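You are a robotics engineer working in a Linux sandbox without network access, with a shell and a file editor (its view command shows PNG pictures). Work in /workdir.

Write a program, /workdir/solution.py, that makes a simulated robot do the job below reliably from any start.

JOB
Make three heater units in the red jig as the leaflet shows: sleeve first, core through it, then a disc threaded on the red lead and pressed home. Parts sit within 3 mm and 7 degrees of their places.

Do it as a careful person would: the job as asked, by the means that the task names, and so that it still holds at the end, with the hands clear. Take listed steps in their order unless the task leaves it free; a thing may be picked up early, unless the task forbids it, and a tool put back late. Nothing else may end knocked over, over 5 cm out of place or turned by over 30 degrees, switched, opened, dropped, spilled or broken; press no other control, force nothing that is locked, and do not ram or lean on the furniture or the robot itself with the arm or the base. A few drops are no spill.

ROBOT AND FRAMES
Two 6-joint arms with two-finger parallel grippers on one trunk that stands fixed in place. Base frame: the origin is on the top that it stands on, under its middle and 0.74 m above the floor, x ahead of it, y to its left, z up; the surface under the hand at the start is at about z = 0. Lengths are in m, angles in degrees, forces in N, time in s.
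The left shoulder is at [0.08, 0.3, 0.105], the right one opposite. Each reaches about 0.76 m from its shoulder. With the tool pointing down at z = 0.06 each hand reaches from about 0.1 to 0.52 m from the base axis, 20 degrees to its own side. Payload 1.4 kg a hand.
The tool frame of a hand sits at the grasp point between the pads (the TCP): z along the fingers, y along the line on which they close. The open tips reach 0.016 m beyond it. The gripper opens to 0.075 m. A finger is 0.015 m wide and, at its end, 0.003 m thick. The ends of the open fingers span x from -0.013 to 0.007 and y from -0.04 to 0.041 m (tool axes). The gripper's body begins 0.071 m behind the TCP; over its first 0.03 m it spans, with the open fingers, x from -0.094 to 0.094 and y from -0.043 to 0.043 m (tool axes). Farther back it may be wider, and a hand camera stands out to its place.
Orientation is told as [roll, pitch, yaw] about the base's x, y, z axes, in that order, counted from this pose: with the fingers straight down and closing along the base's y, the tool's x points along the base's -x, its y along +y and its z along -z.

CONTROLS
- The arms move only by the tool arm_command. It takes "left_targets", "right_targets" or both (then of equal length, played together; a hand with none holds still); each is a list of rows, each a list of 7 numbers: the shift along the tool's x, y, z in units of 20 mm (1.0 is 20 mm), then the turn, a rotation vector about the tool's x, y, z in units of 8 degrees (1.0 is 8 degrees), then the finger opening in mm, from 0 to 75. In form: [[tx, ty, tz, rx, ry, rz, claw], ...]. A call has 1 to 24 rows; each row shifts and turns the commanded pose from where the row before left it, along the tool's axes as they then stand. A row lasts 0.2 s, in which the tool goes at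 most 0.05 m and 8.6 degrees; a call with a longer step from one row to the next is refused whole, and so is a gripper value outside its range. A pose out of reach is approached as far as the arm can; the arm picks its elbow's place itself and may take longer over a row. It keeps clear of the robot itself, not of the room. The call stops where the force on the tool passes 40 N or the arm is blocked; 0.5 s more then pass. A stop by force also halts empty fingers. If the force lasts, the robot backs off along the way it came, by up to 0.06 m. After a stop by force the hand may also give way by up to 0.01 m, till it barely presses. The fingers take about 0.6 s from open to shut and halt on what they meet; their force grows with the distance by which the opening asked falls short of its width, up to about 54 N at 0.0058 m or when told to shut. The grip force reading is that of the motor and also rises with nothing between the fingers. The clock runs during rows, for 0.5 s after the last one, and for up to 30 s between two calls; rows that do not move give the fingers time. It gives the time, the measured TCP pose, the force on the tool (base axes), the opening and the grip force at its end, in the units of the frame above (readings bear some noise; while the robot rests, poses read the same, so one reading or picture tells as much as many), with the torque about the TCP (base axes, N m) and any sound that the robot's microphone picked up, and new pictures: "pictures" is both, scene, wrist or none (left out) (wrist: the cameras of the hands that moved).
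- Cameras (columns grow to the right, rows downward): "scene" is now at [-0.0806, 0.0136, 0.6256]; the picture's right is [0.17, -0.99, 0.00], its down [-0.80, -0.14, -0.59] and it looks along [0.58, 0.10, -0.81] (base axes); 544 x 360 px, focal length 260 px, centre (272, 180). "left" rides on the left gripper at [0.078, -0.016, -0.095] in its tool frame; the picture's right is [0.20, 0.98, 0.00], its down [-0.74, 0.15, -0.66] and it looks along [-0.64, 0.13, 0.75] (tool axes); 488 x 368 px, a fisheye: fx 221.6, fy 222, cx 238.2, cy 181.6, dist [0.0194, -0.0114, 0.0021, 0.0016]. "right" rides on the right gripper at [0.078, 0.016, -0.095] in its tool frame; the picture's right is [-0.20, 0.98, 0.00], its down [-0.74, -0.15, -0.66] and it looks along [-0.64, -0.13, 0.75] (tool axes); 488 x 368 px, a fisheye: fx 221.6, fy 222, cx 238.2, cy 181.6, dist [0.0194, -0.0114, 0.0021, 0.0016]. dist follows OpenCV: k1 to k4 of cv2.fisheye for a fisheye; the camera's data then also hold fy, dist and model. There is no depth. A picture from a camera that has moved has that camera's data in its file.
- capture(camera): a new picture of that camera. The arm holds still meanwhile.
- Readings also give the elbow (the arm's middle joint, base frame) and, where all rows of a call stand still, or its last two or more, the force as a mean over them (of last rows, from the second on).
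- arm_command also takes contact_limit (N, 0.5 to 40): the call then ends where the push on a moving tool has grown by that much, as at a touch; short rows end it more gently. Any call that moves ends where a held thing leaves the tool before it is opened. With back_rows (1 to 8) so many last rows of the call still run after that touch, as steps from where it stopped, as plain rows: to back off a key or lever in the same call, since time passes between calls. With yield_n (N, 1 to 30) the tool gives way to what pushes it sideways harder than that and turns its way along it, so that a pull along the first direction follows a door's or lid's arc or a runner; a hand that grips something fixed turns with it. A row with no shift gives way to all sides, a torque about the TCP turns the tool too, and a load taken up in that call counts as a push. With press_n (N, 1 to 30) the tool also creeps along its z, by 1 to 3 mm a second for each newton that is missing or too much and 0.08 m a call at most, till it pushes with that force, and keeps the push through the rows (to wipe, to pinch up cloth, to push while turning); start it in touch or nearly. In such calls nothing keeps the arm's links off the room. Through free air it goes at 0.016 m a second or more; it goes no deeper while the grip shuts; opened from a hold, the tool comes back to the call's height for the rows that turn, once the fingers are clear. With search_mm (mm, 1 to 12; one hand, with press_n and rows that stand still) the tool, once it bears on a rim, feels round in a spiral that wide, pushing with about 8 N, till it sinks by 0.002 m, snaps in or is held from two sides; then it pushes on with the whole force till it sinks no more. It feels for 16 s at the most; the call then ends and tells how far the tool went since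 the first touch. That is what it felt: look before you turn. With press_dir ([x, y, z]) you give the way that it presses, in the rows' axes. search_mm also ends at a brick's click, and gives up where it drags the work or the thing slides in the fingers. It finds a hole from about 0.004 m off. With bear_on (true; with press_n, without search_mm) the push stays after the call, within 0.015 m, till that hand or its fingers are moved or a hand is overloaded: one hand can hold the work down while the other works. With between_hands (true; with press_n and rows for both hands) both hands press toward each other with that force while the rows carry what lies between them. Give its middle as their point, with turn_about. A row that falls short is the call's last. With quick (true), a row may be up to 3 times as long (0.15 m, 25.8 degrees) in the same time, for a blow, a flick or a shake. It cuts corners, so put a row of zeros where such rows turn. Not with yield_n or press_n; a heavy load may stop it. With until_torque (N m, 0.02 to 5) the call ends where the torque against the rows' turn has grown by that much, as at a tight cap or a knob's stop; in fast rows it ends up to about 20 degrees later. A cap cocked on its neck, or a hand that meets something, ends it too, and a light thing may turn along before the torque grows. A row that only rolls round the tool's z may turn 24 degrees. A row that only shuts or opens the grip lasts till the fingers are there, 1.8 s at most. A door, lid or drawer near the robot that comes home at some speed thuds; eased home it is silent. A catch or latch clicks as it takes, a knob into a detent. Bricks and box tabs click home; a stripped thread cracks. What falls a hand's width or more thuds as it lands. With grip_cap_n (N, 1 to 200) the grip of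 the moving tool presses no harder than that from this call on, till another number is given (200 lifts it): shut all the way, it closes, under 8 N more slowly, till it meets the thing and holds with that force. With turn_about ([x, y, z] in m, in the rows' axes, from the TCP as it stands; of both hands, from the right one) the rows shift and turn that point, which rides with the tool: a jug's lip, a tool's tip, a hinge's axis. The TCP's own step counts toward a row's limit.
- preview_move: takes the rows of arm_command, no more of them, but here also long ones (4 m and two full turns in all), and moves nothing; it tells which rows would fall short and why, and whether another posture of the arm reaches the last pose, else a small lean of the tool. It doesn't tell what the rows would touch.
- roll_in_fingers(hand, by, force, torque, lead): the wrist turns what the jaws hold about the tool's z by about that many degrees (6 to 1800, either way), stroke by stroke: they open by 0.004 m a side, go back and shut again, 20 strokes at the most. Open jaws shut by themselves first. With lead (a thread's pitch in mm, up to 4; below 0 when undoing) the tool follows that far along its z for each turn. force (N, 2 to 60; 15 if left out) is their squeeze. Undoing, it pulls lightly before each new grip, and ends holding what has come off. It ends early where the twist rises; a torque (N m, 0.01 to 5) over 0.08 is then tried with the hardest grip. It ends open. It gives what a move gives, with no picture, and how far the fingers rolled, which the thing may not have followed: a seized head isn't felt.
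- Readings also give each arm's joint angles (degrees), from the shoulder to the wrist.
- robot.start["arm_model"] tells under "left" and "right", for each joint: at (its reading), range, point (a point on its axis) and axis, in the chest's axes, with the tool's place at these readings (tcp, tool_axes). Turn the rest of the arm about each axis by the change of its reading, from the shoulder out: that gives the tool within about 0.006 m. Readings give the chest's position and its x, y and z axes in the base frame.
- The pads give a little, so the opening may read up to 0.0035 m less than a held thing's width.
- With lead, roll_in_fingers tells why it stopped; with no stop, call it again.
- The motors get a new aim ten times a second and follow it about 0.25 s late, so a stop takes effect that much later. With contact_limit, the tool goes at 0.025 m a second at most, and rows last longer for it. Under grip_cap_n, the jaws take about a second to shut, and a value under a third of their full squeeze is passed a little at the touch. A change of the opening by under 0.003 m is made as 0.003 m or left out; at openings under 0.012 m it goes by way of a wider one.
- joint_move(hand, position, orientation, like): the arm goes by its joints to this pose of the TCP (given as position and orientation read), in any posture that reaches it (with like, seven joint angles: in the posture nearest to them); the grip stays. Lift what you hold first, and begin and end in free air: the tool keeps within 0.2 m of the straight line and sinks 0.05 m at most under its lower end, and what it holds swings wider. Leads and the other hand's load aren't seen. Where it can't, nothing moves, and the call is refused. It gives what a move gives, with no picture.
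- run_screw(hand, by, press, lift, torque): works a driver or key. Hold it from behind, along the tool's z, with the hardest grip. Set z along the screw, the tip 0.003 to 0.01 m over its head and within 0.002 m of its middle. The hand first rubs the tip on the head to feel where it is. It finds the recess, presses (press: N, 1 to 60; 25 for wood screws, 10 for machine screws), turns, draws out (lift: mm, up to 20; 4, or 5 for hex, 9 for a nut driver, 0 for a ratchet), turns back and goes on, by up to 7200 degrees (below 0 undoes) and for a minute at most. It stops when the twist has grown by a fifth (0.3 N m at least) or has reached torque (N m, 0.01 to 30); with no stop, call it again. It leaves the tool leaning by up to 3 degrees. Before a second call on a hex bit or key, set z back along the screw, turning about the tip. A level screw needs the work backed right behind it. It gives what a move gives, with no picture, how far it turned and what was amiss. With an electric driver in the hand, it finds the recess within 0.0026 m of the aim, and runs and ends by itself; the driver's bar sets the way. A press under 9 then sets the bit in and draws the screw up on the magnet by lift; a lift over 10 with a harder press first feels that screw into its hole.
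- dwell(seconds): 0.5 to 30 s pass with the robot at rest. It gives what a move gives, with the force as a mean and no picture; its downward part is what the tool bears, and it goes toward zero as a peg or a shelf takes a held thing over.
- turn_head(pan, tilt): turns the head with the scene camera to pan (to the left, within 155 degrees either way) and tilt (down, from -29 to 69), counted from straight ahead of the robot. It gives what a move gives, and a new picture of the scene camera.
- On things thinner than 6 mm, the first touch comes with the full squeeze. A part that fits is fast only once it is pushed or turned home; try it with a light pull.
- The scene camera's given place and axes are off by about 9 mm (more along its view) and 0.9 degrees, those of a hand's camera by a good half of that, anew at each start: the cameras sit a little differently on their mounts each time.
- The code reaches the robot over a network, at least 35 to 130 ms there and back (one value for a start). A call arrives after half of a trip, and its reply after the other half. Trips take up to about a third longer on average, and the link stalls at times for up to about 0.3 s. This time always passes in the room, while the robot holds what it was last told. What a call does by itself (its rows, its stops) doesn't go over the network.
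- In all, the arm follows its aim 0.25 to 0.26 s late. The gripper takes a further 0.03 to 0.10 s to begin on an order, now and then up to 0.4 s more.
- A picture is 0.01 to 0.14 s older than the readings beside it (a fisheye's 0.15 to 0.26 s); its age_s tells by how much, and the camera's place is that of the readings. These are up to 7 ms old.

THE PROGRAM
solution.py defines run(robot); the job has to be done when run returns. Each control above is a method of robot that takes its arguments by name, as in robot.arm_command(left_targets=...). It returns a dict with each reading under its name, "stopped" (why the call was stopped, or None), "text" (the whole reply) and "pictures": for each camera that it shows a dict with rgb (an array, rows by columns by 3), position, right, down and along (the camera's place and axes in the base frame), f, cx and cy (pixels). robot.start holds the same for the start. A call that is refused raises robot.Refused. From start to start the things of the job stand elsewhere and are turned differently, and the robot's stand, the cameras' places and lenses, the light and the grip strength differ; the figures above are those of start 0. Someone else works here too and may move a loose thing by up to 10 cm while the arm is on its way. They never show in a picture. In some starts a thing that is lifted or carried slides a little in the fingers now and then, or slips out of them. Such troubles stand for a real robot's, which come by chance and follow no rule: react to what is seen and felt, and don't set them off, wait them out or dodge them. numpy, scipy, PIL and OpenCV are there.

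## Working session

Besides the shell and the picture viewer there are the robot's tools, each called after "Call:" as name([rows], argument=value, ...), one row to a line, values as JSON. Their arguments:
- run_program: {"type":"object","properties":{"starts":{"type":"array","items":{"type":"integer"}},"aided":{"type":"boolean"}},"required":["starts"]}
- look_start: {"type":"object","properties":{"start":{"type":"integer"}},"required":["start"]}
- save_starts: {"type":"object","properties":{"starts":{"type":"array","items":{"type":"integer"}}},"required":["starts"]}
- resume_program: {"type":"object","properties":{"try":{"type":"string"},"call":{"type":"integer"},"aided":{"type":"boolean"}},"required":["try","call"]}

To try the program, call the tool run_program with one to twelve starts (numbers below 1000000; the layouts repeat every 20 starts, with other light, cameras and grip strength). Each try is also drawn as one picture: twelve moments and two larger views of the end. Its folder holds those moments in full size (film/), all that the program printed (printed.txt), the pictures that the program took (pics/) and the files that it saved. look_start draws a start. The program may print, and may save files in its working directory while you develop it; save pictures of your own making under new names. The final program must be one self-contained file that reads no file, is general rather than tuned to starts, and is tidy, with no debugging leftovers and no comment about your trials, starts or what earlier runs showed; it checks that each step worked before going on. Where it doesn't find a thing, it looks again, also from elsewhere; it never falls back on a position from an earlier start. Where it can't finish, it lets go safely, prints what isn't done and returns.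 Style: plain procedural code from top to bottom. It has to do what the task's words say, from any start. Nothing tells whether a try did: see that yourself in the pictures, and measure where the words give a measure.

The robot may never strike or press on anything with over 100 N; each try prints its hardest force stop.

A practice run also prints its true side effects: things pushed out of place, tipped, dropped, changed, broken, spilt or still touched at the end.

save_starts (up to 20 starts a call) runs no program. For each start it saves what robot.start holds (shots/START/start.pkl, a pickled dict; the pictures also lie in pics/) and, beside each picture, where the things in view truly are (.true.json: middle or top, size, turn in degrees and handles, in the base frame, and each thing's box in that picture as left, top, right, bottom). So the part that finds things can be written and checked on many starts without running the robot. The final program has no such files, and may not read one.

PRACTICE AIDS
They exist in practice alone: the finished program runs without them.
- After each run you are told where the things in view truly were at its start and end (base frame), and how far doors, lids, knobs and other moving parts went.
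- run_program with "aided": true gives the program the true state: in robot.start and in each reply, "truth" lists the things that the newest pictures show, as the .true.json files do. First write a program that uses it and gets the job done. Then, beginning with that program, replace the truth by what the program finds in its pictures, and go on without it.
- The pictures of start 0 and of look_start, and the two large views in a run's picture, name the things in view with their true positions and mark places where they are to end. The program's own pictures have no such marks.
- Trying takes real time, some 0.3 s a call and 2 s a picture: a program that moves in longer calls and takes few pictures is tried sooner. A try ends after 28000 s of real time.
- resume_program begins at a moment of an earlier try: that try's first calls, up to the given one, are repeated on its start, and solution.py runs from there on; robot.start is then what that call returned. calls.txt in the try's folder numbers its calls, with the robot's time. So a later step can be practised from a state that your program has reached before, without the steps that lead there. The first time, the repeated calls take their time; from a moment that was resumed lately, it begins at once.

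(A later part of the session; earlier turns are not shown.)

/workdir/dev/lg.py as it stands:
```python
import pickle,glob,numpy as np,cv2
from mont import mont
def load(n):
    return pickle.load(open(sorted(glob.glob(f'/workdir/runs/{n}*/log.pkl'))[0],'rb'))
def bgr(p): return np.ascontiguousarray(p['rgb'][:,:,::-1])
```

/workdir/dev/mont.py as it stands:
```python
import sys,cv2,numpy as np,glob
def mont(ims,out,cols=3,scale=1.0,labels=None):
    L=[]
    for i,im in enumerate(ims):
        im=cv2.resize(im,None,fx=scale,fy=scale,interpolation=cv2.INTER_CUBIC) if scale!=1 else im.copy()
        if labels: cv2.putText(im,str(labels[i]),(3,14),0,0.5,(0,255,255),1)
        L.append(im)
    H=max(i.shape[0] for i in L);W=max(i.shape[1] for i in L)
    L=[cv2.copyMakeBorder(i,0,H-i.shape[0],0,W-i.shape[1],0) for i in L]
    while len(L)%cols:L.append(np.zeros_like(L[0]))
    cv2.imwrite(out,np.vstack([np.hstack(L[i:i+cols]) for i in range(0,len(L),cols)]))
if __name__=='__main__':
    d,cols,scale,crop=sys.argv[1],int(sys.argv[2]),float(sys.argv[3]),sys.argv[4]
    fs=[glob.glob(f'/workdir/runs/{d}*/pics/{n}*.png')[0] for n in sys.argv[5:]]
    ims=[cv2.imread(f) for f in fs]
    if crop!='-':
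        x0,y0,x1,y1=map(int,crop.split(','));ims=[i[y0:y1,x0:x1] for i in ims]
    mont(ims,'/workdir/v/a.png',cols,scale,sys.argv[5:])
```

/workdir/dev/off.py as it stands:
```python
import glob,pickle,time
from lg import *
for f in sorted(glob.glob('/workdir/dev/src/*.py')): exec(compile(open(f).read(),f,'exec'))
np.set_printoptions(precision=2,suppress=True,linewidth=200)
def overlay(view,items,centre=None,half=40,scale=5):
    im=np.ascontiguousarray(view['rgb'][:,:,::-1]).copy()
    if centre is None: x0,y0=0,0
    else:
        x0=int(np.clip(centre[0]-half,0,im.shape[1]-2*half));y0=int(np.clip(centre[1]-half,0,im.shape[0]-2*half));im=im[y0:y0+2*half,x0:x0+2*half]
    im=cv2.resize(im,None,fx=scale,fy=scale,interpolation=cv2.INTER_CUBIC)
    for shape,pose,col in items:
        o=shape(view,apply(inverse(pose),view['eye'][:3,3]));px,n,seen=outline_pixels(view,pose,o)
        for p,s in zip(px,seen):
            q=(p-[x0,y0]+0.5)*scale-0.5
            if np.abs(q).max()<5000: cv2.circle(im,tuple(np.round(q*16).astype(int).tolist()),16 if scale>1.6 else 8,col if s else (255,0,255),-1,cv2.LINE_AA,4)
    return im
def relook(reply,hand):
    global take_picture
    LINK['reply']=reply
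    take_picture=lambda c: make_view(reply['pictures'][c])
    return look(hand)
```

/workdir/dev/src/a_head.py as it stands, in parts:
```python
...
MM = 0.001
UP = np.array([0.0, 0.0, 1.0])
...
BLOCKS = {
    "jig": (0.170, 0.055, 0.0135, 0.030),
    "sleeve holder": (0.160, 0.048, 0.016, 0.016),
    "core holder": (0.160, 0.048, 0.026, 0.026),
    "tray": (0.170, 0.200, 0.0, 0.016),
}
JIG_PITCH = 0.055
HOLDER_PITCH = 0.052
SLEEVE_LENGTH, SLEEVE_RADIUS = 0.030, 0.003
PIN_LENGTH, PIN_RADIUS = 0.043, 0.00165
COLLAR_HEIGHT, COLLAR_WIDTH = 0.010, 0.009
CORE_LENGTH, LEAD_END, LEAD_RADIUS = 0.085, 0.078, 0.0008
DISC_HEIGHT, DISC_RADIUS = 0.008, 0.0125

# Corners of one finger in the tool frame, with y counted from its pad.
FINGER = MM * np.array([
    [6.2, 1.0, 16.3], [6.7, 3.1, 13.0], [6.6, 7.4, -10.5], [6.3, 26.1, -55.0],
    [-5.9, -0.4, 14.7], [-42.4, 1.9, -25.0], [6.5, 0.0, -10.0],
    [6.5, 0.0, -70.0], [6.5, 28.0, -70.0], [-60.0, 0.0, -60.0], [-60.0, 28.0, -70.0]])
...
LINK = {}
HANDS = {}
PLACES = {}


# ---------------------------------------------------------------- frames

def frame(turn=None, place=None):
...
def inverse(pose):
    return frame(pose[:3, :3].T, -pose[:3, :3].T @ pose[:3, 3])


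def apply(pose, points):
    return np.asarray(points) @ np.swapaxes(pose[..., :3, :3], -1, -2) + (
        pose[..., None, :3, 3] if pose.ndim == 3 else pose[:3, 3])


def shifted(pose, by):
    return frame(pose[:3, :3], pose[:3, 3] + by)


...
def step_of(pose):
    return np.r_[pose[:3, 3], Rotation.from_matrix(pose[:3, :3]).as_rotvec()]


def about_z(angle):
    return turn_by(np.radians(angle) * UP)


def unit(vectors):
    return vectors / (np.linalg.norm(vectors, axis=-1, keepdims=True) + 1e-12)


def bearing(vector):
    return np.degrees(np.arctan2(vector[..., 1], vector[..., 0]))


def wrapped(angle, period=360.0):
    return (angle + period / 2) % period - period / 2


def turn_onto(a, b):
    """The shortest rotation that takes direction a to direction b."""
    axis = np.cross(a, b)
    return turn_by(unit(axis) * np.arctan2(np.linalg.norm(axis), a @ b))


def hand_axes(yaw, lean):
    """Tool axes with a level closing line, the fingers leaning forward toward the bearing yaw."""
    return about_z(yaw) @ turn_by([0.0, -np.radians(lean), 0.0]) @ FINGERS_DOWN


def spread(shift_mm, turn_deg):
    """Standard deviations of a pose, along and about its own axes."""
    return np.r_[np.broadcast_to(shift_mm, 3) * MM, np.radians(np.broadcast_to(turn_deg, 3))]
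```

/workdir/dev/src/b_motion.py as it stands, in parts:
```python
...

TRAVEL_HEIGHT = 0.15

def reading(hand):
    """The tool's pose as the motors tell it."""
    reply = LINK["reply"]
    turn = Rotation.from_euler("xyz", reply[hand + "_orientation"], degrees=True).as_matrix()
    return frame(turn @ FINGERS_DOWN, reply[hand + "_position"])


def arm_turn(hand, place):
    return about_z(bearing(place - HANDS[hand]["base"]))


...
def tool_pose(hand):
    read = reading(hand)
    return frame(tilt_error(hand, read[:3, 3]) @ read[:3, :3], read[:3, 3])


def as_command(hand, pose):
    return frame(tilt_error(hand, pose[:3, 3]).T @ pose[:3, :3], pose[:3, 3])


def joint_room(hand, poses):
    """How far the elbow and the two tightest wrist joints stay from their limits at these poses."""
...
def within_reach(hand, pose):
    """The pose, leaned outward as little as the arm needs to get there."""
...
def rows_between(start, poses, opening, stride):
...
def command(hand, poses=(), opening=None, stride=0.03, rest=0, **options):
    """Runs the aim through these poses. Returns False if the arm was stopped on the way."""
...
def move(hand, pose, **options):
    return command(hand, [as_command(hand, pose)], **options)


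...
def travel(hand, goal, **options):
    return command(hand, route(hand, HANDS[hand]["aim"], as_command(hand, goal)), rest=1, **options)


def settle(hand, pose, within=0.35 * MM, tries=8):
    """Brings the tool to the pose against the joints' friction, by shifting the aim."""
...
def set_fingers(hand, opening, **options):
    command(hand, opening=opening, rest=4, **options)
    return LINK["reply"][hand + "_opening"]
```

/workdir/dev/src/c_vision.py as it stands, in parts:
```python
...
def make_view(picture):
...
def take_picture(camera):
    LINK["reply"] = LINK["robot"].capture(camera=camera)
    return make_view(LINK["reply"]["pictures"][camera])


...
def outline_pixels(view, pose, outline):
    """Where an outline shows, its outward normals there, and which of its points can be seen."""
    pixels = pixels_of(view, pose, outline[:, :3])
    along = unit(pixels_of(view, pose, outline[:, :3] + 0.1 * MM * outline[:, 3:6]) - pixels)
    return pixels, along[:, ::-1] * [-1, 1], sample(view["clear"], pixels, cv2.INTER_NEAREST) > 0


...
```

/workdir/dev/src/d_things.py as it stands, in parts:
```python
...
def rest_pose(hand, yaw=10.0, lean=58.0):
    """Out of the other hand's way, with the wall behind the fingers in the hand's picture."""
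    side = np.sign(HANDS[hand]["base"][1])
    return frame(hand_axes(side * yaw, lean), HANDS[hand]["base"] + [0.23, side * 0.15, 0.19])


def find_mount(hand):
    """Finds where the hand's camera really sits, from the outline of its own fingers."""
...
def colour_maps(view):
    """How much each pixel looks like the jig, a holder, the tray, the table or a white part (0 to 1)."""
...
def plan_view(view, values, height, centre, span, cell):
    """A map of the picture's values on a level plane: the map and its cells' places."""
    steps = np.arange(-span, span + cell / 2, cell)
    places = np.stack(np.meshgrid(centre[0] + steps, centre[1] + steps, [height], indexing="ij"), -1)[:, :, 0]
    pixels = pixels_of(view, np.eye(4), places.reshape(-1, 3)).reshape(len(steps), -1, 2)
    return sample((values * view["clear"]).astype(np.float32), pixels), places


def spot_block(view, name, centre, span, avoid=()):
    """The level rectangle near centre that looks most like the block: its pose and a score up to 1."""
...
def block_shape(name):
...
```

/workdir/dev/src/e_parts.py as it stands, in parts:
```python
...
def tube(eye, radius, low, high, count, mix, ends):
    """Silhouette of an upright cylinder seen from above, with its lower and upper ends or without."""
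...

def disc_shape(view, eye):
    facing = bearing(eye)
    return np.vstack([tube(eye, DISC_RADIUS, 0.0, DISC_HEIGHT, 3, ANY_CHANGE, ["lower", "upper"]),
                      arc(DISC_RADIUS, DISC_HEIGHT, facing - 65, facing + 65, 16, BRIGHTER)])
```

```bash
cd /workdir/dev
sed -i 's/0.085, 0.078,/0.085, 0.081,/' src/a_head.py; sed -i 's/TRAVEL_HEIGHT = 0.15/TRAVEL_HEIGHT = 0.17/' src/b_motion.py
cat >> src/d_things.py <<'E'


def sight_block(hand, view, name, close=False):
    """Updates the block's place from this picture, and the hand's tilt, as the block stands level."""
    shape, guess = block_shape(name), PLACES[name]
    if close:
        pose, report = fit([view], shape, guess, spread(2.0, (0.5, 0.5, 1.0)), 3.0, (2, 1.5))
    else:
        starts = [guess, spot_block(view, name, guess[:3, 3], 0.03)[0]]
        pose, report = max((fit([view], shape, start, spread((8, 8, 5), (1.5, 1.5, 3)), 3.0, (6, 4, 2, 1.5))
                            for start in starts), key=lambda found: found[1]["score"])
    if report["share"] < 0.45 or report["seen"] < 0.3:
        return False
    if pose[:3, 0] @ guess[:3, 0] < 0:
        pose = pose @ frame(about_z(180))
    level, tcp = turn_onto(pose[:3, 2], UP), view["tool"][:3, 3]
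    swing = arm_turn(hand, tcp)
    HANDS[hand]["tilt"] = swing.T @ level @ swing @ HANDS[hand]["tilt"]
    level = frame(level, tcp - level @ tcp)
    view["tool"], view["eye"], PLACES[name] = level @ view["tool"], level @ view["eye"], level @ pose
    return True
E
cat > src/f_plan.py <<'E'

# ---------------------------------------------------------------- choosing a grip

# The hand as points in the tool frame: fingers, body and camera.
HAND_POINTS = np.vstack([
    MM * np.array([[x, side * y, z] for side in (-1, 1) for x, y, z in (
        (6, 22, 10), (6, 28, -10), (-28, 22, -10), (6, 36, -32), (-45, 26, -30), (6, 46, -55), (-55, 40, -55))]),
    MM * np.array(list(itertools.product((-50, -25, 0, 25, 50), (-50, -25, 0, 25, 50), (-71,)))),
    MM * np.array(list(itertools.product((64, 94), (-30, 0, 30), (-78, -112))))])


def grip_pose(kind, place, yaw, lean):
    """The tool's pose that holds an upright part whose lower end is at place."""
    axes = hand_axes(yaw, lean)
    fingertip = place + KINDS[kind]["grip"] * UP - about_z(yaw)[:, 0] * 5 * MM * (1 - lean / 45)
    return frame(axes, fingertip - axes @ (FINGER[0] * [1, 0, 1]))


def socket(name, index, height=0.0):
    """The pose of a hole of the jig or of a holder, this high above the block's top."""
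    pitch = JIG_PITCH if name == "jig" else HOLDER_PITCH
    return PLACES[name] @ frame(None, [(index - 1) * pitch, 0.0, height])


def tall_things():
    """Tops of the things that the hand has to stay clear of."""
    tops = [socket("core holder", k, 0.063)[:3, 3] for k in STOCK["core"]]
    tops += [socket("sleeve holder", k, 0.018)[:3, 3] for k in STOCK["sleeve"]]
    tops += [socket("jig", k, (0.0, 0.014, 0.056, 0.056)[count])[:3, 3] for k, count in enumerate(UNITS)]
    return np.array(tops)


def stand_costs(hand, kind, place, rise, lean, yaws):
    """For each yaw, how awkward it is to hold the part at place and to raise it from there."""
    low = np.array([grip_pose(kind, place, yaw, lean) for yaw in yaws])
    high = low + frame(None, rise * UP) - np.eye(4)
    room = np.minimum(joint_room(hand, low), joint_room(hand, high))
    tops = tall_things()
    tops = tops[np.linalg.norm((tops - place)[:, :2], axis=1) > 0.02]
    apart = apply(low, HAND_POINTS)[:, :, None] - tops
    clear = np.hypot(np.linalg.norm(apart[..., :2], axis=-1), 1.5 * np.maximum(apart[..., 2], 0)).min(axis=(1, 2))
    twist = wrapped(yaws - bearing(place - HANDS[hand]["base"]))
    return (np.maximum(0, 14 - room) ** 2 / 20 + 100.0 * (room < 2) + (twist / 60) ** 2
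            + np.maximum(0, 0.032 - clear) / (1.5 * MM) + 100.0 * (clear < 0.016))


def grip_options(kind, source, target):
    """Ways to take the part from the pose source to the pose target, the best first."""
    options = []
    jig_yaw = bearing(PLACES["jig"][:3, 0])
    turns = np.arange(-180.0, 180.0, 10.0)
    square = np.abs(wrapped(turns, 90))
    for hand, lean in itertools.product(HANDS, range(0, 46, 5)):
        picks, sets = bearing(source[:3, 0]) + turns, jig_yaw + turns
        pick_costs = stand_costs(hand, kind, source[:3, 3], KINDS[kind]["lift"], lean, picks)
        set_costs = stand_costs(hand, kind, target[:3, 3], KINDS[kind]["depth"] + 0.02, lean, sets)
        set_costs += 1.5 * np.cos(np.radians(turns)) ** 2
        if kind == "core":
            pick_costs += (square / 12) ** 2
            set_costs += 4.0 * (square > 0)
        elif kind == "sleeve":
            pick_costs += 1.5 * np.cos(np.radians(turns)) ** 2
        for j in np.argsort(set_costs)[:3]:
            i = np.argmin(pick_costs)
            cost = pick_costs[i] + set_costs[j] + ((lean - 20) / 12) ** 2
            options.append({"cost": cost, "hand": hand, "lean": lean, "pick": picks[i], "set": sets[j]})
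    return sorted((option for option in options if option["cost"] < 100), key=lambda option: option["cost"])
E
python3 - <<'E'
s=open('src/a_head.py').read()
s=s.replace('''# Corners of one finger''','''# For each kind of part: its width between the pads, the opening for taking it, the fingertips' height
# above its lower end, the lift that frees it, its lower end's height above the jig's top when seated,
# and how far it goes in.
KINDS = {
    "sleeve": {"width": 0.006, "opening": 0.026, "grip": 0.020, "lift": 0.030, "seat": -0.018, "depth": 0.018},
    "core": {"width": 0.009, "opening": 0.030, "grip": 0.041, "lift": 0.050, "seat": -0.028, "depth": 0.040},
    "disc": {"width": 0.025, "opening": 0.040, "grip": 0.0015, "lift": 0.025, "seat": 0.025, "depth": 0.032},
}

# Corners of one finger''').replace("PLACES = {}\n","PLACES = {}\nSTOCK = {}\nUNITS = []\n")
open('src/a_head.py','w').write(s)
E
cat > t_plan.py <<'E'
exec(open('off.py').read())
lay=pickle.load(open('layouts.pkl','rb'))
for h in('left','right'):HANDS[h]=dict(base=np.array([0.06,0.3 if h=='left' else -0.3,0]))
for i in range(20):
    for n,m in(('jig','jig'),('core holder',)*2,('sleeve holder',)*2,('tray','shallow disc tray')):
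        PLACES[n]=frame(about_z(lay[i][m][2]),[*lay[i][m][:2],BLOCKS[n][3]])
    if i==15:PLACES['jig'][:2,3]=0.177,0.226
    STOCK.update(sleeve=[0,1,2],core=[0,1,2]);out='%2d'%i;t=time.time()
    for n,kind in enumerate(('sleeve','core','disc')):
        UNITS[:]=[n+1]*3;out+=' |'
        for k in range(3):
            src=socket(kind+' holder',k,0.004-BLOCKS[kind+' holder'][3]) if n<2 else PLACES['tray']@frame(None,[*[(-.029,-.044),(.030,-.006),(-.016,.048)][k],-0.012])
            o=grip_options(kind,src,socket('jig',k,KINDS[kind]['seat']))
            out+=' %s%2d %4.0f %4.0f c%-3.0f'%(o[0]['hand'][0],o[0]['lean'],wrapped(o[0]['pick']),wrapped(o[0]['set']),o[0]['cost']) if o else ' none'.ljust(19)
        STOCK[kind]=[]
    print(out,'%.1f'%(time.time()-t))
E
python3 t_plan.py
```

```text
 0 | r20    7    8 c1   r20    7    8 c1   r20  -13   18 c1   | r15   57   88 c3   r20   67   88 c3   r30   67   -2 c3   | l20  -14  -12 c0   l25  -14  -62 c1   l20   -4  -62 c1   1.1
 1 | l20  -27  -12 c1   l20  -37  -12 c1   r20   13   18 c1   | l40  -70   -2 c4   r35   10   -2 c5   r20   20   88 c3   | l20    0  -12 c0   l25  -10  -62 c1   l20   10    8 c1   1.1
 2 | r20    9   12 c1   r20    9   12 c1   r20  -21   22 c1   | r25  -12    2 c5   r30   78    2 c4   r20    8   92 c4   | l20  -24   -8 c0   l25  -24  -58 c1   l20  -14  -58 c1   1.1
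 3 | l20  -36  -12 c1   l20  -36  -12 c2   r20   34   28 c2   | l25  -35   -2 c4   r25   65   88 c2   r20   65   88 c2   | l20   35  -12 c0   l25   15  -62 c1   l15   15  -52 c1   1.1
 4 | l20 -114   -8 c1   l20 -104   -8 c1   r20   46   22 c1   | l40   -8    2 c5   r25   82   92 c3   r25   82   92 c3   | l20   16   -8 c0   l25    6  -58 c1   l20   26   12 c1   1.1
 5 | l20  -42   -2 c1   l20  -52  -12 c1   l20  -52  -12 c1   | l30 -100   -2 c3   l30 -100   -2 c3   r20   80   88 c2   | l25   89  -12 c0   l25   79  -62 c2   l15   69  -52 c1   1.1
 6 | r20   -6    8 c1   r20   44    8 c1   r20   14   18 c0   | r25  -30   -2 c5   r20   70   88 c3   r30   70   -2 c3   | l20  -24  -12 c0   l25  -24  -62 c1   l20  -14  -62 c1   1.1
 7 | l20  -38   -8 c1   l20  -58   -8 c1   r20    2   22 c1   | l40  -12    2 c5   r20   78   92 c3   r20   78   92 c3   | l20   12   -8 c0   l25   -8  -58 c1   l20    2   12 c1   1.1
 8 | l20  -24   -2 c1   l20  -24  -12 c1   l20  -24  -12 c1   | l30  -91   -2 c3   l30  -91   -2 c2   r25   89   88 c2   | l20   52  -12 c0   l25   42   -2 c2   l20   32    8 c1   1.0
 9 | l20  -40   -2 c0   l20  -70  -12 c1   l20  -70  -12 c1   | l30  -94   -2 c2   l30  -94   -2 c2   r25   86   88 c3   | l20   29  -12 c0   l25    9   -2 c2   l20   19    8 c1   1.0
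10 | l20  -21   -8 c1   r20   39   12 c1   r20    9   22 c0   | l35   -9    2 c5   r20   81   92 c3   r20   81   92 c3   | l20   22   -8 c0   l25   12  -58 c1   l20   22   12 c1   1.0
11 | l20 -117  -12 c1   l20 -107  -12 c1   r20   43   28 c1   | l30  -90   -2 c2   l30  -90   -2 c2   r20   90   88 c3   | l20   34  -12 c0   l25   14  -62 c2   l20   14    8 c1   1.0
12 | r20   14    8 c1   r20  -16    8 c2   r20   34   18 c1   | r15   78   88 c3   r20   78   88 c4   r20   -2   88 c3   | l20  -12  -12 c0   l25  -22  -62 c1   l15  -12  -52 c1   1.0
13 | r20   61   12 c1   r20   61   12 c1   r20   31   12 c0   | r25   -7    2 c4   r35    3    2 c5   r20   13   92 c4   | l20   -3   -8 c0   l25  -13  -58 c1   l20   -3  -58 c1   1.0
14 | l20  -28   -2 c0   l20  -58  -12 c1   l20  -58  -12 c1   | l25  -41   -2 c4   l35  -31   -2 c4   r25   59   88 c2   | l20   27  -12 c0   l25   17   -2 c2   l20   27    8 c1   1.0
15 | l20  -44   -2 c1   l20  -54  -12 c1   l20  -54  -12 c1   | l30  -94   -2 c2   l30  -94   -2 c2   r20   86   88 c2   | l20   76  -12 c0   l25   56  -62 c2   l20   56    8 c1   1.0
16 | l20  -35   -8 c1   l20  -45   -8 c1   r20   15   22 c1   | l40  -57    2 c4   r35   23    2 c5   r20   33   92 c3   | l20   -1   -8 c0   l25  -11  -58 c1   l15   -1  -48 c1   1.0
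17 | r20    4   42 c1   r20   54   12 c1   r20   24   22 c0   | r35    4    2 c5   r35    4    2 c5   r20   14   92 c3   | l20    8   -8 c0   l25  -12  -58 c1   l20   -2   12 c1   1.0
18 | l20  -38   -2 c0   l20  -68  -12 c1   l20  -68  -12 c1   | l35  -26   -2 c4   l40  -26   -2 c5   r25   64   88 c2   | l20   47  -12 c0   l25   27   -2 c2   l20   37    8 c1   1.0
19 | l20  -29  -12 c1   l20  -49  -12 c1   r20    1   18 c1   | l30 -100   -2 c3   r20   80   88 c2   r20   80   88 c3   | l20    0  -12 c0   l25  -10  -62 c1   l20    0    8 c1   1.0
```

```bash
cd /workdir/dev; python3 - <<'E'
s=open('src/e_parts.py').read()
s=s.replace('''def disc_shape(view, eye):
    facing = bearing(eye)
    return np.vstack([tube(eye, DISC_RADIUS, 0.0, DISC_HEIGHT, 3, ANY_CHANGE, ["lower", "upper"]),
                      arc(DISC_RADIUS, DISC_HEIGHT, facing - 65, facing + 65, 16, BRIGHTER)])
''','''def disc_shape(sunk):
    def shape(view, eye):
        facing = bearing(eye)
        return np.vstack([tube(eye, DISC_RADIUS, sunk, DISC_HEIGHT, 3, ANY_CHANGE, ["lower", "upper"]),
                          arc(DISC_RADIUS, DISC_HEIGHT, facing - 65, facing + 65, 16, BRIGHTER)])
    return shape


def see_part(view, kind, guess, doubt, sunk=0.0):
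    """Fits a part that stands this deep in its hole. Returns its pose and the fit's report."""
    shape = {"sleeve": sleeve_shape, "core": core_shape, "disc": disc_shape}[kind](sunk)
    return fit([view], shape, guess, doubt, blurs=(4, 2, 1.5, 1) if doubt[:3].max() > 2 * MM else (2, 1.5, 1))


def spot_discs(view, centre, span, height):
    """Discs that lie near centre, with their lower faces at about this height."""
    white, places = plan_view(view, colour_maps(view)["white"], height + DISC_HEIGHT, centre, span, 2 * MM)
    radius = np.hypot(*np.mgrid[-12:13, -12:13]) * 2 * MM
    inner, ring = radius < DISC_RADIUS - 2 * MM, (radius > DISC_RADIUS + 5 * MM) & (radius < 0.024)
    scores = cv2.filter2D(white, -1, inner / inner.sum() - ring / ring.sum())
    discs = []
    for place in places[(scores == ndimage.maximum_filter(scores, 13)) & (scores > 0.4)]:
        pose, report = see_part(view, "disc", frame(None, place - DISC_HEIGHT * UP), spread((4, 4, 2.5), 1))
        if report["share"] > 0.55 and report["seen"] > 0.6:
            discs.append(pose)
    return discs
''')
open('src/e_parts.py','w').write(s)
s=open('src/f_plan.py').read()
s=s.replace('''    tops = [socket("core holder", k, 0.063)[:3, 3] for k in STOCK["core"]]
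    tops += [socket("sleeve holder", k, 0.018)[:3, 3] for k in STOCK["sleeve"]]
''','''    tops = [pose[:3, 3] + CORE_LENGTH * UP for pose in STOCK["core"]]
    tops += [pose[:3, 3] + SLEEVE_LENGTH * UP for pose in STOCK["sleeve"]]
''')
s=s.replace('''options.append({"cost": cost, "hand": hand, "lean": lean, "pick": picks[i], "set": sets[j]})''','''options.append({"cost": cost, "hand": hand, "lean": lean, "pick": picks[i], "set": sets[j],
                            "source": source, "target": target})''')
open('src/f_plan.py','w').write(s)
s=open('src/a_head.py').read()
s=s.replace('"tray": (0.170, 0.200','"tray": (0.185, 0.185').replace("JIG_PITCH = 0.055","FLOOR = 0.004\nJIG_PITCH = 0.055")
open('src/a_head.py','w').write(s)
E
cat > src/g_survey.py <<'E'

# ---------------------------------------------------------------- finding things

def use(hand):
    """Sends the other hand to its rest, so that this one has the table to itself."""
    for other, state in HANDS.items():
        if other != hand and state["busy"]:
            travel(other, rest_pose(other))
        state["busy"] = other == hand


def nearer_hand(place):
    return min(HANDS, key=lambda hand: abs(np.linalg.norm((place - HANDS[hand]["base"])[:2]) - 0.28))


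def look_down_on(hand, place, turn=0.0):
    """A picture from high above the place."""
    use(hand)
    out = (place - HANDS[hand]["base"]) * [1, 1, 0]
    far = np.clip(np.linalg.norm(out) - 0.03, 0.2, 0.46)
    lean = np.interp(np.linalg.norm(out) - far, (-0.08, 0.03, 0.2), (0, 18, 35))
    travel(hand, frame(hand_axes(bearing(out) + turn, lean), HANDS[hand]["base"] + far * unit(out) + 0.14 * UP))
    return look(hand)


def overview():
    """Finds the blocks roughly in the scene picture."""
    use(None)
    view, centre = take_picture("scene"), np.array([0.3, 0.12, 0.0])
    for name in ("jig", "tray"):
        PLACES[name] = spot_block(view, name, centre, 0.45)[0]
    first = spot_block(view, "sleeve holder", centre, 0.45)[0][:3, 3]
    second = spot_block(view, "sleeve holder", centre, 0.45, [first])[0][:3, 3]
    for name, place in zip(("sleeve holder", "core holder"), sorted((first, second), key=lambda p: p[0])):
        PLACES[name] = spot_block(view, name, place, 0.02)[0]


def survey(hand, name):
    """Looks for a block from above. Returns the picture, or None."""
    for turn in (0, 35, -35):
        view = look_down_on(hand, PLACES[name][:3, 3], turn)
        PLACES[name] = spot_block(view, name, PLACES[name][:3, 3], 0.06)[0]
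        if name == "tray" or sight_block(hand, view, name):
            return view
    return None


def in_holder(view, kind, index):
    name = kind + " holder"
    sunk = BLOCKS[name][3] - FLOOR
    doubt = spread((0.8, 0.8, 0.3), (1.5, 1.5, 12 if kind == "core" else 1))
    return see_part(view, kind, socket(name, index, -sunk), doubt, sunk + MM)


def take_stock(kind):
    name = "tray" if kind == "disc" else kind + " holder"
    hand = nearer_hand(PLACES[name][:3, 3])
    view = survey(hand, name)
    if kind == "disc":
        STOCK[kind] = spot_discs(view, PLACES[name][:3, 3], 0.14, FLOOR)
    else:
        STOCK[kind] = [pose for pose, report in (in_holder(view, kind, k) for k in range(3)) if report["share"] > 0.5]
E
cat > src/h_pick.py <<'E'

# ---------------------------------------------------------------- taking a part

def can_reach(hand, poses):
    poses = [as_command(hand, pose) for pose in poses]
    rows = rows_between(HANDS[hand]["aim"], poses, HANDS[hand]["opening"], 10.0)
    return "every row is in reach" in LINK["robot"].preview_move(**{hand + "_targets": rows})["text"]


def choose_grip(kind, hole):
    target = socket("jig", hole, KINDS[kind]["seat"])
    options = [option for source in STOCK[kind] for option in grip_options(kind, source, target)[:20]]
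    for option in sorted(options, key=lambda option: option["cost"]):
        hand = option["hand"]
        poses = []
        for end, yaw in ((option["source"], option["pick"]), (target, option["set"])):
            low = grip_pose(kind, end[:3, 3], yaw, option["lean"])
            poses += [shifted(low, 0.05 * UP), low, shifted(low, 0.05 * UP)]
        if can_reach(hand, poses):
            return option
    return None


def locate(hand, kind, guess, close):
    """A fresh look at a part that waits to be taken. Returns its pose, or None if it isn't there."""
    view = look(hand)
    if kind == "disc":
        pose, report = see_part(view, kind, guess, spread(1.5, 0.7) if close else spread((6, 6, 3), 1))
    else:
        name = kind + " holder"
        index = min(range(3), key=lambda k: np.linalg.norm((socket(name, k) - guess)[:2, 3]))
        if not sight_block(hand, view, name, close):
            return None
        pose, report = in_holder(view, kind, index)
    return pose if report["share"] > 0.5 else None


def pick(kind, grip):
    """Takes the part and lifts it. Returns its pose in the tool frame, or None."""
    hand, part, facts = grip["hand"], grip["source"], KINDS[kind]
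    use(hand)
    pose_at = lambda rise: grip_pose(kind, part[:3, 3] + rise * UP, grip["pick"], grip["lean"])
    first = 0.06 if kind == "core" else 0.045
    travel(hand, within_reach(hand, pose_at(first)), opening=facts["opening"])
    part = locate(hand, kind, part, False)
    for rise in (0.012, 0.004, 0.0):
        if part is None:
            return None
        if rise > 0.01:
            move(hand, within_reach(hand, pose_at(first)))
        settle(hand, pose_at(rise), within=0.6 * MM)
        part = locate(hand, kind, part, True)
    if part is None:
        return None
    held = inverse(tool_pose(hand)) @ part
    set_fingers(hand, 0.0)
    look(hand)
    move(hand, shifted(pose_at(0), 0.012 * UP), stride=0.003)
    move(hand, within_reach(hand, pose_at(facts["lift"])), stride=0.006, rest=1)
    axis = held[:3, 2]
    turn = turn_onto(axis, unit(axis * [1, 0, 1])) @ held[:3, :3]
    if kind == "core":
        turn = turn @ about_z(-wrapped(bearing(turn[1]) * -1, 90) * -1)
    pinch = apply(held, (facts["grip"] + 4 * MM) * UP) * [1, 0, 1]
    held = frame(turn, pinch - turn[:, 2] * (facts["grip"] + 4 * MM))
    STOCK[kind] = [pose for pose in STOCK[kind] if pose is not grip["source"]]
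    return held
E
cat > x1.py <<'E'

def setup(robot):
    LINK.update(robot=robot, reply=robot.start)
    UNITS[:] = [0, 0, 0]
    STOCK.update(sleeve=[], core=[], disc=[])
    for hand, side in (("left", 1), ("right", -1)):
        mount = inverse(reading(hand)) @ make_view(robot.start["pictures"][hand])["eye"]
        HANDS[hand] = {"base": np.array([0.06, 0.3 * side, 0.0]), "aim": reading(hand), "opening": 0.075,
                       "tilt": np.eye(3), "mount": mount, "busy": False}


def see_held(view, kind, held, sunk=0.0):
    pose, report = see_part(view, kind, view["tool"] @ held, spread((0.6, 0.6, 0.3), (1.0, 1.0, 2)), sunk)
    return inverse(view["tool"]) @ pose


def mouth_of(view, kind, hole):
    if kind == "sleeve":
        return socket("jig", hole)[:3, 3]
    below = "sleeve" if kind == "core" else "core"
    seat = KINDS[below]["seat"]
    pose, report = see_part(view, below, socket("jig", hole, seat), spread((0.5, 0.5, 4), (1, 1, 1 if kind == "core" else 10)), -seat + MM if kind == "core" else PIN_LENGTH)
    say("   below", inverse(socket("jig", hole)) @ pose)
    return apply(pose, UP * (SLEEVE_LENGTH if kind == "core" else CORE_LENGTH))


def place(kind, hole, grip, held):
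    hand, facts = grip["hand"], KINDS[kind]
    mouth = socket("jig", hole, facts["seat"] + facts["depth"])[:3, 3]
    axes = hand_axes(grip["set"], grip["lean"])

    def pose_at(gap):
        turn = turn_onto(axes @ held[:3, 2], UP) @ axes
        return frame(turn, mouth + gap * UP - turn @ held[:3, 3])
    travel(hand, within_reach(hand, pose_at(0.03)))
    for k, gap in enumerate((0.016, 0.007, 0.003, 0.002)):
        view = look(hand)
        sight_block(hand, view, "jig", k > 0)
        held = see_held(view, kind, held)
        if kind != "disc" or k < 2:
            mouth = mouth_of(view, kind, hole)
            local = apply(inverse(PLACES["jig"]), mouth)
        mouth = apply(PLACES["jig"], local)
        say("held", held, "end-mouth", (apply(view["tool"], held[:3, 3]) - mouth) * 1e3)
        settle(hand, pose_at(gap))
    top = HANDS[hand]["aim"]
    steps = list(range(2, 12, 2)) + list(range(13, int(facts["depth"] * 1e3) + 16, 3))
    for down in steps:
        command(hand, [shifted(top, -down * MM * UP)], stride=0.002, rest=1)
        view = look(hand)
        sight_block(hand, view, "jig", True)
        lag = (reading(hand) - HANDS[hand]["aim"])[:3, 3]
        say("down", down, "lag", lag * 1e3, "end-mouth", (apply(view["tool"], held[:3, 3]) - apply(PLACES["jig"], local)) * 1e3, LINK["reply"][hand + "_force"])
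        if lag[2] > (3 if kind != "disc" else 9) * MM:
            break
    move(hand, tool_pose(hand))
    set_fingers(hand, facts["opening"])
    look(hand)
    move(hand, within_reach(hand, shifted(tool_pose(hand), 0.06 * UP)), stride=0.01, rest=1)
    look(hand)
    UNITS[hole] += 1


def run(robot):
    setup(robot)
    for hand in HANDS:
        find_mount(hand)
    overview()
    for hand in HANDS:
        survey(hand, "jig")
    for kind in ("core", "sleeve", "disc"):
        take_stock(kind)
    for kind in KINDS:
        for hole in (1,):
            grip = choose_grip(kind, hole)
            held = pick(kind, grip)
            place(kind, hole, grip, held)
E
cat > debug.py <<'E'


# ================================================================ DEBUG
import os, pickle, time, traceback, sys
np.set_printoptions(precision=2, suppress=True, linewidth=250)
_D = dict(depth=0, calls=0, fits=[], pics={}, out=None, t=0.0, pic=None)
def _f(x):
    if isinstance(x, np.ndarray) and x.shape == (4, 4):
        z = x[:3, 2]
        return '<%.1f %.1f %.1f|y%.1f z%.1f,%.1f>' % (*x[:3, 3] * 1e3, bearing(x[:3, 0]), *np.degrees(np.arcsin(np.clip(z[:2], -1, 1))))
    if isinstance(x, dict):
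        if 'rgb' in x: return 'pic%s' % x.get('n')
        return '{' + ' '.join('%s:%s' % (k, _f(v)) for k, v in x.items() if k != 'doubt') + '}'
    if isinstance(x, (list, tuple)): return '[' + ' '.join(map(_f, x[:8])) + ']'
    if isinstance(x, (float, np.floating)): return '%.4g' % x
    if callable(x): return x.__qualname__.split('.')[0]
    return str(x)
def say(*a):
    _D['out'].write('%3d %5.1f %s%s\n' % (_D['calls'], _D['t'], '  ' * _D['depth'], ' '.join(map(_f, a)))); _D['out'].flush()
class _Robot:
    def __init__(s, r): s.r = r; s.start = r.start; s.Refused = r.Refused
    def __getattr__(s, n):
        def call(**k):
            r = getattr(s.r, n)(**k)
            if n != 'preview_move': _D['calls'] += 1; _D['t'] = r.get('time', _D['t'])
            elif 'every row' not in r['text']: say('PREVIEW', r['text'][:300])
            if n == 'capture': r['pictures'][k['camera']]['n'] = _D['calls']
            if n not in ('capture', 'preview_move'):
                extra = [l for l in r['text'].split('\n') if not l.startswith(('left_', 'right_', 'time', 'chest', 'head', 'truth'))]
                extra = ' '.join(extra).strip()
                if extra or r.get('stopped'): say('!!', n, r.get('stopped'), extra[:400])
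                if VERBOSE:
                    h = 'left' if 'left_targets' in k else 'right'
                    say('.', h, len(k.get(h + '_targets', [])), 'lag', (np.array(r[h + '_position']) - HANDS[h]['aim'][:3, 3]) * 1e3, r[h + '_force'], r[h + '_opening'], r[h + '_grip_force'])
            if 'truth' in r: _D.setdefault('truth', {})[_D['calls']] = r['truth']
            return r
        return call
def _trace(name):
    f = globals()[name]
    def g(*a, **k):
        say('>', name, *a); _D['depth'] += 1
        try: r = f(*a, **k)
        finally: _D['depth'] -= 1
        if r is not None: say('<', name, r)
        return r
    globals()[name] = g
_fit = fit
def fit(views, shape, guess, doubt, *a, **k):
    pose, rep = _fit(views, shape, guess, doubt, *a, **k)
    v = views[0]
    o = shape(v, apply(inverse(pose), v['eye'][:3, 3])); px, n, seen = outline_pixels(v, pose, o)
    _D['fits'].append((v.get('n'), _f(shape), px.astype(np.float32), seen, rep['share']))
    st = step_of(inverse(guess) @ pose)
    say('fit', v, shape, 'step', st[:3] * 1e3, np.degrees(st[3:]), 'sh %.2f seen %.2f sw %.2f sc %.0f' % (rep['share'], rep['seen'], rep['swell'], rep['score']))
    return pose, rep
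_look = look
def look(hand):
    v = _look(hand)
    _D['pics'][v['n']] = dict({k: x for k, x in v.items() if k not in ('image', 'slopes', 'rgb', 'clear')}, hand=hand, opening=LINK['reply'][hand + '_opening'], places=dict(PLACES))
    return v
VERBOSE = True
for _n in 'find_mount overview survey take_stock choose_grip pick place travel fetch set_in insert press_home recover inspect find_stray put_back'.split():
    if _n in globals(): _trace(_n)
_run = run
def run(robot):
    _D['out'] = open('log.txt', 'w'); t = time.process_time()
    try: _run(_Robot(robot))
    except Exception:
        say(traceback.format_exc()); print(traceback.format_exc()[-1200:])
    finally:
        say('END', PLACES, [np.degrees(Rotation.from_matrix(h['tilt']).as_rotvec()) for h in HANDS.values()])
        print('calls', _D['calls'], 'time', _D['t'], 'cpu %.0f' % (time.process_time() - t))
        pickle.dump({k: _D.get(k) for k in ('fits', 'pics', 'truth')}, open('dbg.pkl', 'wb'))
E
cat > build.sh <<'E'
#!/bin/bash
# build.sh [extra files...]
cd /workdir/dev
python3 - "$@" <<'P'
import sys,glob,re
t=''
for f in sorted(glob.glob('src/*.py'))+sys.argv[1:]:
    t+=open(f).read().strip('\n')+'\n\n\n'
t=t.rstrip('\n')+'\n'
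compile(t,'solution.py','exec');open('/workdir/solution.py','w').write(t);print(len(t.splitlines()),'lines')
P
E
chmod +x build.sh; ./build.sh x1.py debug.py
cat > show.py <<'E'
"""show.py RUN cols scale half|0 n... : pictures with fit overlays; half>0 crops round the last part fitted"""
import sys,glob,pickle,cv2,numpy as np
from mont import mont
run,cols,scale,half=sys.argv[1],int(sys.argv[2]),float(sys.argv[3]),int(sys.argv[4])
d=sorted(glob.glob(f'/workdir/runs/{run}*'))[0];D=pickle.load(open(d+'/dbg.pkl','rb'))
files=sorted(glob.glob(d+'/pics/*.png'),key=lambda f:(int(f.split('/')[-1].split('_')[0]),f))
files=[f for f in files if not f.split('/')[-1].startswith('000_')]
caps=D.get('caps') or {}
ims=[];labs=[]
for a in sys.argv[5:]:
    raw=a.endswith('r');n=int(a.rstrip('r'))
    im=cv2.imread(files[caps[n]]);fits=[f for f in D['fits'] if f[0]==n]
    x0=y0=0
    if half:
        parts=[f for f in fits if 'block' not in f[1]]
        c=(parts[-1][2].max(0)+parts[-1][2].min(0))/2 if parts else (240,150)
        x0=int(np.clip(c[0]-half,0,im.shape[1]-2*half));y0=int(np.clip(c[1]-half,0,im.shape[0]-2*half));im=im[y0:y0+2*half,x0:x0+2*half]
    im=cv2.resize(im,None,fx=scale,fy=scale,interpolation=cv2.INTER_CUBIC)
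    for _,name,px,seen,share in ([] if raw else fits):
        for p,s in zip(px,seen):
            q=(p-[x0,y0]+0.5)*scale-0.5
            if np.abs(q).max()<5000: cv2.circle(im,tuple(np.round(q*16).astype(int).tolist()),16 if scale>1.6 else 6,(255,0,255) if not s else (0,255,255) if 'block' in name else (0,255,0),-1,cv2.LINE_AA,4)
    ims.append(im);labs.append(a)
mont(ims,'/workdir/v/a.png',cols,1,labs)
E
python3 - <<'E'
s=open('debug.py').read()
s=s.replace("if n == 'capture': r['pictures'][k['camera']]['n'] = _D['calls']","if n == 'capture': r['pictures'][k['camera']]['n'] = _D['calls']; c = _D.setdefault('caps', {}); c[_D['calls']] = len(c)").replace("('fits', 'pics', 'truth')","('fits', 'pics', 'truth', 'caps')")
open('debug.py','w').write(s)
E
./build.sh x1.py debug.py
```

```text
1015 lines
1015 lines
```

Call:
run_program(starts=[0], aided=true)

```text
start 0: the program ran to its end; ended at 29 s after 14 calls; force stops 0; side effects: none; picture: runs/006_start0/film.png
truly, at the start (base frame, m): large sleeve middle [0.334, -0.19, 0.019], turned -123.0 degrees; large core middle [0.476, -0.094, 0.047], turned -120.0 degrees; large sleeve middle [0.306, -0.234, 0.019], turned -123.0 degrees; large core middle [0.454, -0.141, 0.047], turned -111.0 degrees; large sleeve middle [0.278, -0.278, 0.019], turned -123.0 degrees; large core middle [0.435, -0.189, 0.047], turned -102.0 degrees; large disc middle [0.296, 0.24, 0.008], turned -66.0 degrees; large disc middle [0.356, 0.204, 0.008], turned -66.0 degrees; large disc middle [0.385, 0.27, 0.008], turned -66.0 degrees; shallow disc tray middle [0.348, 0.234, 0.008], turned -64.0 degrees; sleeve holder middle [0.306, -0.234, 0.008], turned -123.0 degrees; core holder middle [0.455, -0.142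, 0.013], turned -113.0 degrees; small carton middle [0.697, 0.4, 0.05], turned -86.0 degrees; leaflet middle [0.64, -0.07, 0.133], turned -95.0 degrees; small carton middle [0.707, -0.42, 0.04], turned -93.0 degrees
truly, at the end (base frame, m): large sleeve middle [0.334, -0.19, 0.019], turned -123.0 degrees; large core middle [0.476, -0.094, 0.047], turned -120.0 degrees; large sleeve middle [0.306, -0.234, 0.019], turned -123.0 degrees; large core middle [0.454, -0.141, 0.047], turned -111.0 degrees; large sleeve middle [0.278, -0.278, 0.019], turned -123.0 degrees; large core middle [0.435, -0.189, 0.047], turned -102.0 degrees; large disc middle [0.356, 0.204, 0.008], turned -66.0 degrees; core holder middle [0.455, -0.142, 0.013], turned -113.0 degrees; sleeve holder middle [0.306, -0.234, 0.008], turned -123.0 degrees; shallow disc tray middle [0.348, 0.234, 0.008], turned -64.0 degrees; leaflet middle [0.64, -0.07, 0.133], turned -95.0 degrees; small carton middle [0.707, -0.42, 0.04], turned -93.0 degrees
Traceback (most recent call last):
  File "solution.py", line 1009, in run
    try: _run(_Robot(robot))
         ~~~~^^^^^^^^^^^^^^^
  File "solution.py", line 935, in run
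    survey(hand, "jig")
    ~~~~~~^^^^^^^^^^^^^
  File "solution.py", line 984, in g
    try: r = f(*a, **k)
             ~^^^^^^^^^
  File "solution.py", line 775, in survey
    view = look_down_on(hand, PLACES[name][:3, 3], turn)
  File "solution.py", line 757, in look_down_on
    return look(hand)
  File "solution.py", line 1000, in look
    v = _look(hand)
  File "solution.py", line 325, in look
    view["tool"] = tool_pose(hand)
                   ~~~~~~~~~^^^^^^
  File "solution.py", line 157, in tool_pose
    read = reading(hand)
  File "solution.py", line 142, in reading
    turn = Rotation.from_euler("xyz", reply[hand + "_orientation"], degrees=True).as_matrix()
                                      ~~~~~^^^^^^^^^^^^^^^^^^^^^^^
KeyError: 'left_orientation'

calls 14 time 29.2 cpu 6
```

```bash
cd /workdir/dev; python3 - <<'E'
from lg import *
L=load('005')
for t,r in L:
    if t.startswith('cap'): print(t,{k:v for k,v in r.items() if k!='pictures'},{k:v for k,v in list(r['pictures'].values())[0].items() if k!='rgb'});break
L=load('004');print(L[7][1]['text'],{k:v for k,v in L[7][1]['pictures']['right'].items() if k!='rgb'})
E
cat ../runs/006*/log.txt; cat ../runs/006*/calls.txt | head -20; ls ../runs/006*/pics
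```

```text
cap left {'stopped': None, 'text': 'taken', 'taken': '', 'truth': [{'name': 'large sleeve', 'centre': [0.368, -0.18, 0.019], 'size': [0.006, 0.006, 0.03], 'yaw': -121.0, 'tilt': 0, 'foot_top_z': [0.004, 0.034]}, {'name': 'large core', 'centre': [0.48, -0.168, 0.047], 'size': [0.009, 0.009, 0.085], 'yaw': -99.0, 'tilt': 2, 'foot_top_z': [0.004, 0.089]}, {'name': 'large sleeve', 'centre': [0.341, -0.225, 0.019], 'size': [0.006, 0.006, 0.03], 'yaw': -121.0, 'tilt': 0, 'foot_top_z': [0.004, 0.034]}, {'name': 'large core', 'centre': [0.477, -0.22, 0.047], 'size': [0.009, 0.009, 0.085], 'yaw': -90.0, 'tilt': 2, 'foot_top_z': [0.004, 0.089]}, {'name': 'large sleeve', 'centre': [0.315, -0.269, 0.019], 'size': [0.006, 0.006, 0.03], 'yaw': -121.0, 'tilt': 0, 'foot_top_z': [0.004, 0.034]}, {'name': 'large core', 'centre': [0.477, -0.272, 0.047], 'size': [0.009, 0.009, 0.085], 'yaw': -81.0, 'tilt': 2, 'foot_top_z': [0.004, 0.089]}, {'name': 'large disc', 'centre': [0.287, 0.176, 0.008], 'size': [0.025, 0.025, 0.008], 'yaw': -86.0, 'tilt': 0, 'foot_top_z': [0.004, 0.012]}, {'name': 'large disc', 'centre': [0.336, 0.228, 0.008], 'size': [0.025, 0.025, 0.008], 'yaw': -86.0, 'tilt': 0, 'foot_top_z': [0.004, 0.012]}, {'name': 'sleeve holder', 'centre': [0.341, -0.225, 0.008], 'size': [0.16, 0.048, 0.016], 'yaw': -121.0, 'tilt': 0, 'foot_top_z': [0.0, 0.016]}, {'name': 'shallow disc tray', 'centre': [0.29, 0.207, 0.008], 'size': [0.17, 0.2, 0.016], 'yaw': -84.0, 'tilt': 0, 'foot_top_z': [0.0, 0.016]}, {'name': 'core holder', 'centre': [0.478, -0.22, 0.013], 'size': [0.16, 0.048, 0.026], 'yaw': -92.0, 'tilt': 0, 'foot_top_z': [0.0, 0.026]}, {'name': 'leaflet', 'centre': [0.669, -0.062, 0.133], 'size': [0.42, 0.193, 0.265], 'yaw': -87.0, 'tilt': 0, 'foot_top_z': [0.0, 0.265]}]}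 {'position': array([0.2829, 0.2448, 0.1511]), 'right': array([ 0.9792,  0.1338, -0.1527]), 'down': array([0.1504, 0.0275, 0.9882]), 'along': array([ 0.1364, -0.9906,  0.0068]), 'f': 221.6, 'cx': 238.2, 'cy': 181.6, 'fy': 222.0, 'dist': array([ 0.0194, -0.0114,  0.0021,  0.0016]), 'model': 'fisheye', 'age_s': 0.237}
time: 15.0
left_position: [0.3972, 0.2974, 0.1316]
left_orientation: [-0.2, 0.2, 0.1]
left_force: [0.4, -0.4, -0.1]
left_mean force: [-0.25, -0.03, 0.39]
left_wrist_torque: [0.0, 0.02, -0.02]
left_opening: 0.0751
left_grip_force: 0.2
left_joint angles: [0.3, 25.0, 0.0, 72.6, 82.7, 89.8, 0.3]
left_elbow: [0.1912, 0.299, 0.3441]
right_position: [0.342, -0.2943, 0.0528]
right_orientation: [-0.1, -30.5, 0.0]
right_force: [0.3, -0.4, 0.9]
right_mean force: [-0.02, 0.0, 0.19]
right_wrist_torque: [-0.04, -0.02, -0.04]
right_opening: 0.0751
right_grip_force: 0.1
right_joint angles: [1.5, -13.3, 0.0, 135.6, 27.3, 90.8, 1.3]
right_elbow: [0.019, -0.3011, 0.3622]
right joints allow a turn about the tool's z of: [120.0, -120.0]
chest position: [0.0001, 0.0, 0.105]
chest axes: [[1.0, 0.0, 0.0], [0.0, 1.0, 0.0], [0.0, 0.0, 1.0]]
head pan, tilt: [9.7, 54.0] {'position': array([ 0.2276, -0.2769,  0.0945]), 'right': array([0.1776, 0.9789, 0.1013]), 'down': array([ 0.3038, -0.1524,  0.9405]), 'along': array([ 0.9361, -0.1363, -0.3244]), 'f': 221.6, 'cx': 238.2, 'cy': 181.6, 'fy': 222.0, 'dist': array([ 0.0194, -0.0114,  0.0021,  0.0016]), 'model': 'fisheye', 'age_s': 0.221}
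  0   0.0 > find_mount left
  0   0.0   > travel left <290.0 450.0 190.0|y-170.0 z56.6,8.5>
  1   5.4     !! arm_command None left joints allow a turn about the tool's z of: [100.0, -150.0]
  1   5.4     . left 24 lag [-0.7  0.8  0.1] [0.5 -0.2 0.7] 0.0751 0.1
  1   5.4   < travel True
  2   6.8   !! arm_command None left joints allow a turn about the tool's z of: [100.0, -150.0]
  2   6.8   . left 4 lag [-0.7  0.8  0.1] [0.5 0.3 0.1] 0.0751 0.2
  4   8.6   !! arm_command None left joints allow a turn about the tool's z of: [100.0, -150.0]
  4   8.6   . left 4 lag [-0.8  0.6  0.9] [0.1 0.4 -0.1] 0.0265 0.1
  5   8.6   fit pic3 fingers_outline step [-1.91  2.93  0.83] [-0.06  0.41  0.26] sh 0.95 seen 1.00 sw 0.07 sc 134
  5   8.6 < find_mount True
  5   8.6 > find_mount right
  5   8.6   > travel right <290.0 -450.0 190.0|y170.0 z56.6,-8.5>
  6  14.4     !! arm_command None right joints allow a turn about the tool's z of: [150.0, -100.0]
  6  14.4     . right 24 lag [-0.4  0.1 -1.1] [0.2 0.3 0.1] 0.0751 0
  6  14.4   < travel True
  7  15.8   !! arm_command None right joints allow a turn about the tool's z of: [150.0, -100.0]
  7  15.8   . right 4 lag [-0.4  0.1 -1.2] [0.4 -0.2 0.9] 0.0751 0.1
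  9  17.6   !! arm_command None right joints allow a turn about the tool's z of: [150.0, -100.0]
  9  17.6   . right 4 lag [-0.  -0.4 -1. ] [-0.5 -0.1 0.6] 0.0262 0.1
 10  17.6   fit pic8 fingers_outline step [-7.22 -3.05 -0.41] [0.5  0.06 0.26] sh 0.95 seen 1.00 sw -0.03 sc 133
 10  17.6 < find_mount True
 10  17.6 > overview
 11  17.6 > survey left jig
 11  17.6   > travel left <318.5 -3.2 140.0|y130.5 z11.6,-13.6>
 12  28.5     !! arm_command None left joints allow a turn about the tool's z of: [120.0, -120.0]
 12  28.5     . left 24 lag [ 0.07  0.17 -0.9 ] [1 -0.6 0.4] 0.0265 0.1
 13  29.2     !! arm_command None left joints allow a turn about the tool's z of: [120.0, -120.0]
 13  29.2     . left 1 lag [-0.03  0.17 -0.7 ] [-0.2 -0.7 0.1] 0.0265 0.1
 13  29.2   < travel True
 14  29.2 Traceback (most recent call last):
  File "solution.py", line 1009, in run
    try: _run(_Robot(robot))
         ~~~~^^^^^^^^^^^^^^^
  File "solution.py", line 935, in run
    survey(hand, "jig")
    ~~~~~~^^^^^^^^^^^^^
  File "solution.py", line 984, in g
    try: r = f(*a, **k)
             ~^^^^^^^^^
  File "solution.py", line 775, in survey
    view = look_down_on(hand, PLACES[name][:3, 3], turn)
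  File "solution.py", line 757, in look_down_on
    return look(hand)
  File "solution.py", line 1000, in look
    v = _look(hand)
  File "solution.py", line 325, in look
    view["tool"] = tool_pose(hand)
                   ~~~~~~~~~^^^^^^
  File "solution.py", line 157, in tool_pose
    read = reading(hand)
  File "solution.py", line 142, in reading
    turn = Rotation.from_euler("xyz", reply[hand + "_orientation"], degrees=True).as_matrix()
                                      ~~~~~^^^^^^^^^^^^^^^^^^^^^^^
KeyError: 'left_orientation'

 14  29.2 END {jig:<338.0 -26.0 30.0|y-93.0 z0.0,0.0> tray:<342.0 234.0 16.0|y-153.0 z0.0,0.0> sleeve holder:<306.0 -246.0 16.0|y-123.0 z0.0,0.0> core holder:<462.0 -150.0 26.0|y-114.0 z0.0,0.0>} [[0. 0. 0.] [0. 0. 0.]]
1 5.4 s arm_command
2 6.8 s arm_command
3 6.9 s capture
4 8.6 s arm_command
5 8.7 s capture
6 14.4 s arm_command
7 15.8 s arm_command
8 15.8 s capture
9 17.6 s arm_command
10 17.7 s capture
11 18.2 s capture
12 28.5 s arm_command
13 29.2 s arm_command
14 29.3 s capture
000_left.json
000_left.png
000_right.json
000_right.png
000_scene.json
000_scene.png
004_left.json
004_left.png
006_left.json
006_left.png
010_right.json
010_right.png
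012_right.json
012_right.png
013_scene.json
013_scene.png
017_left.json
017_left.png
```

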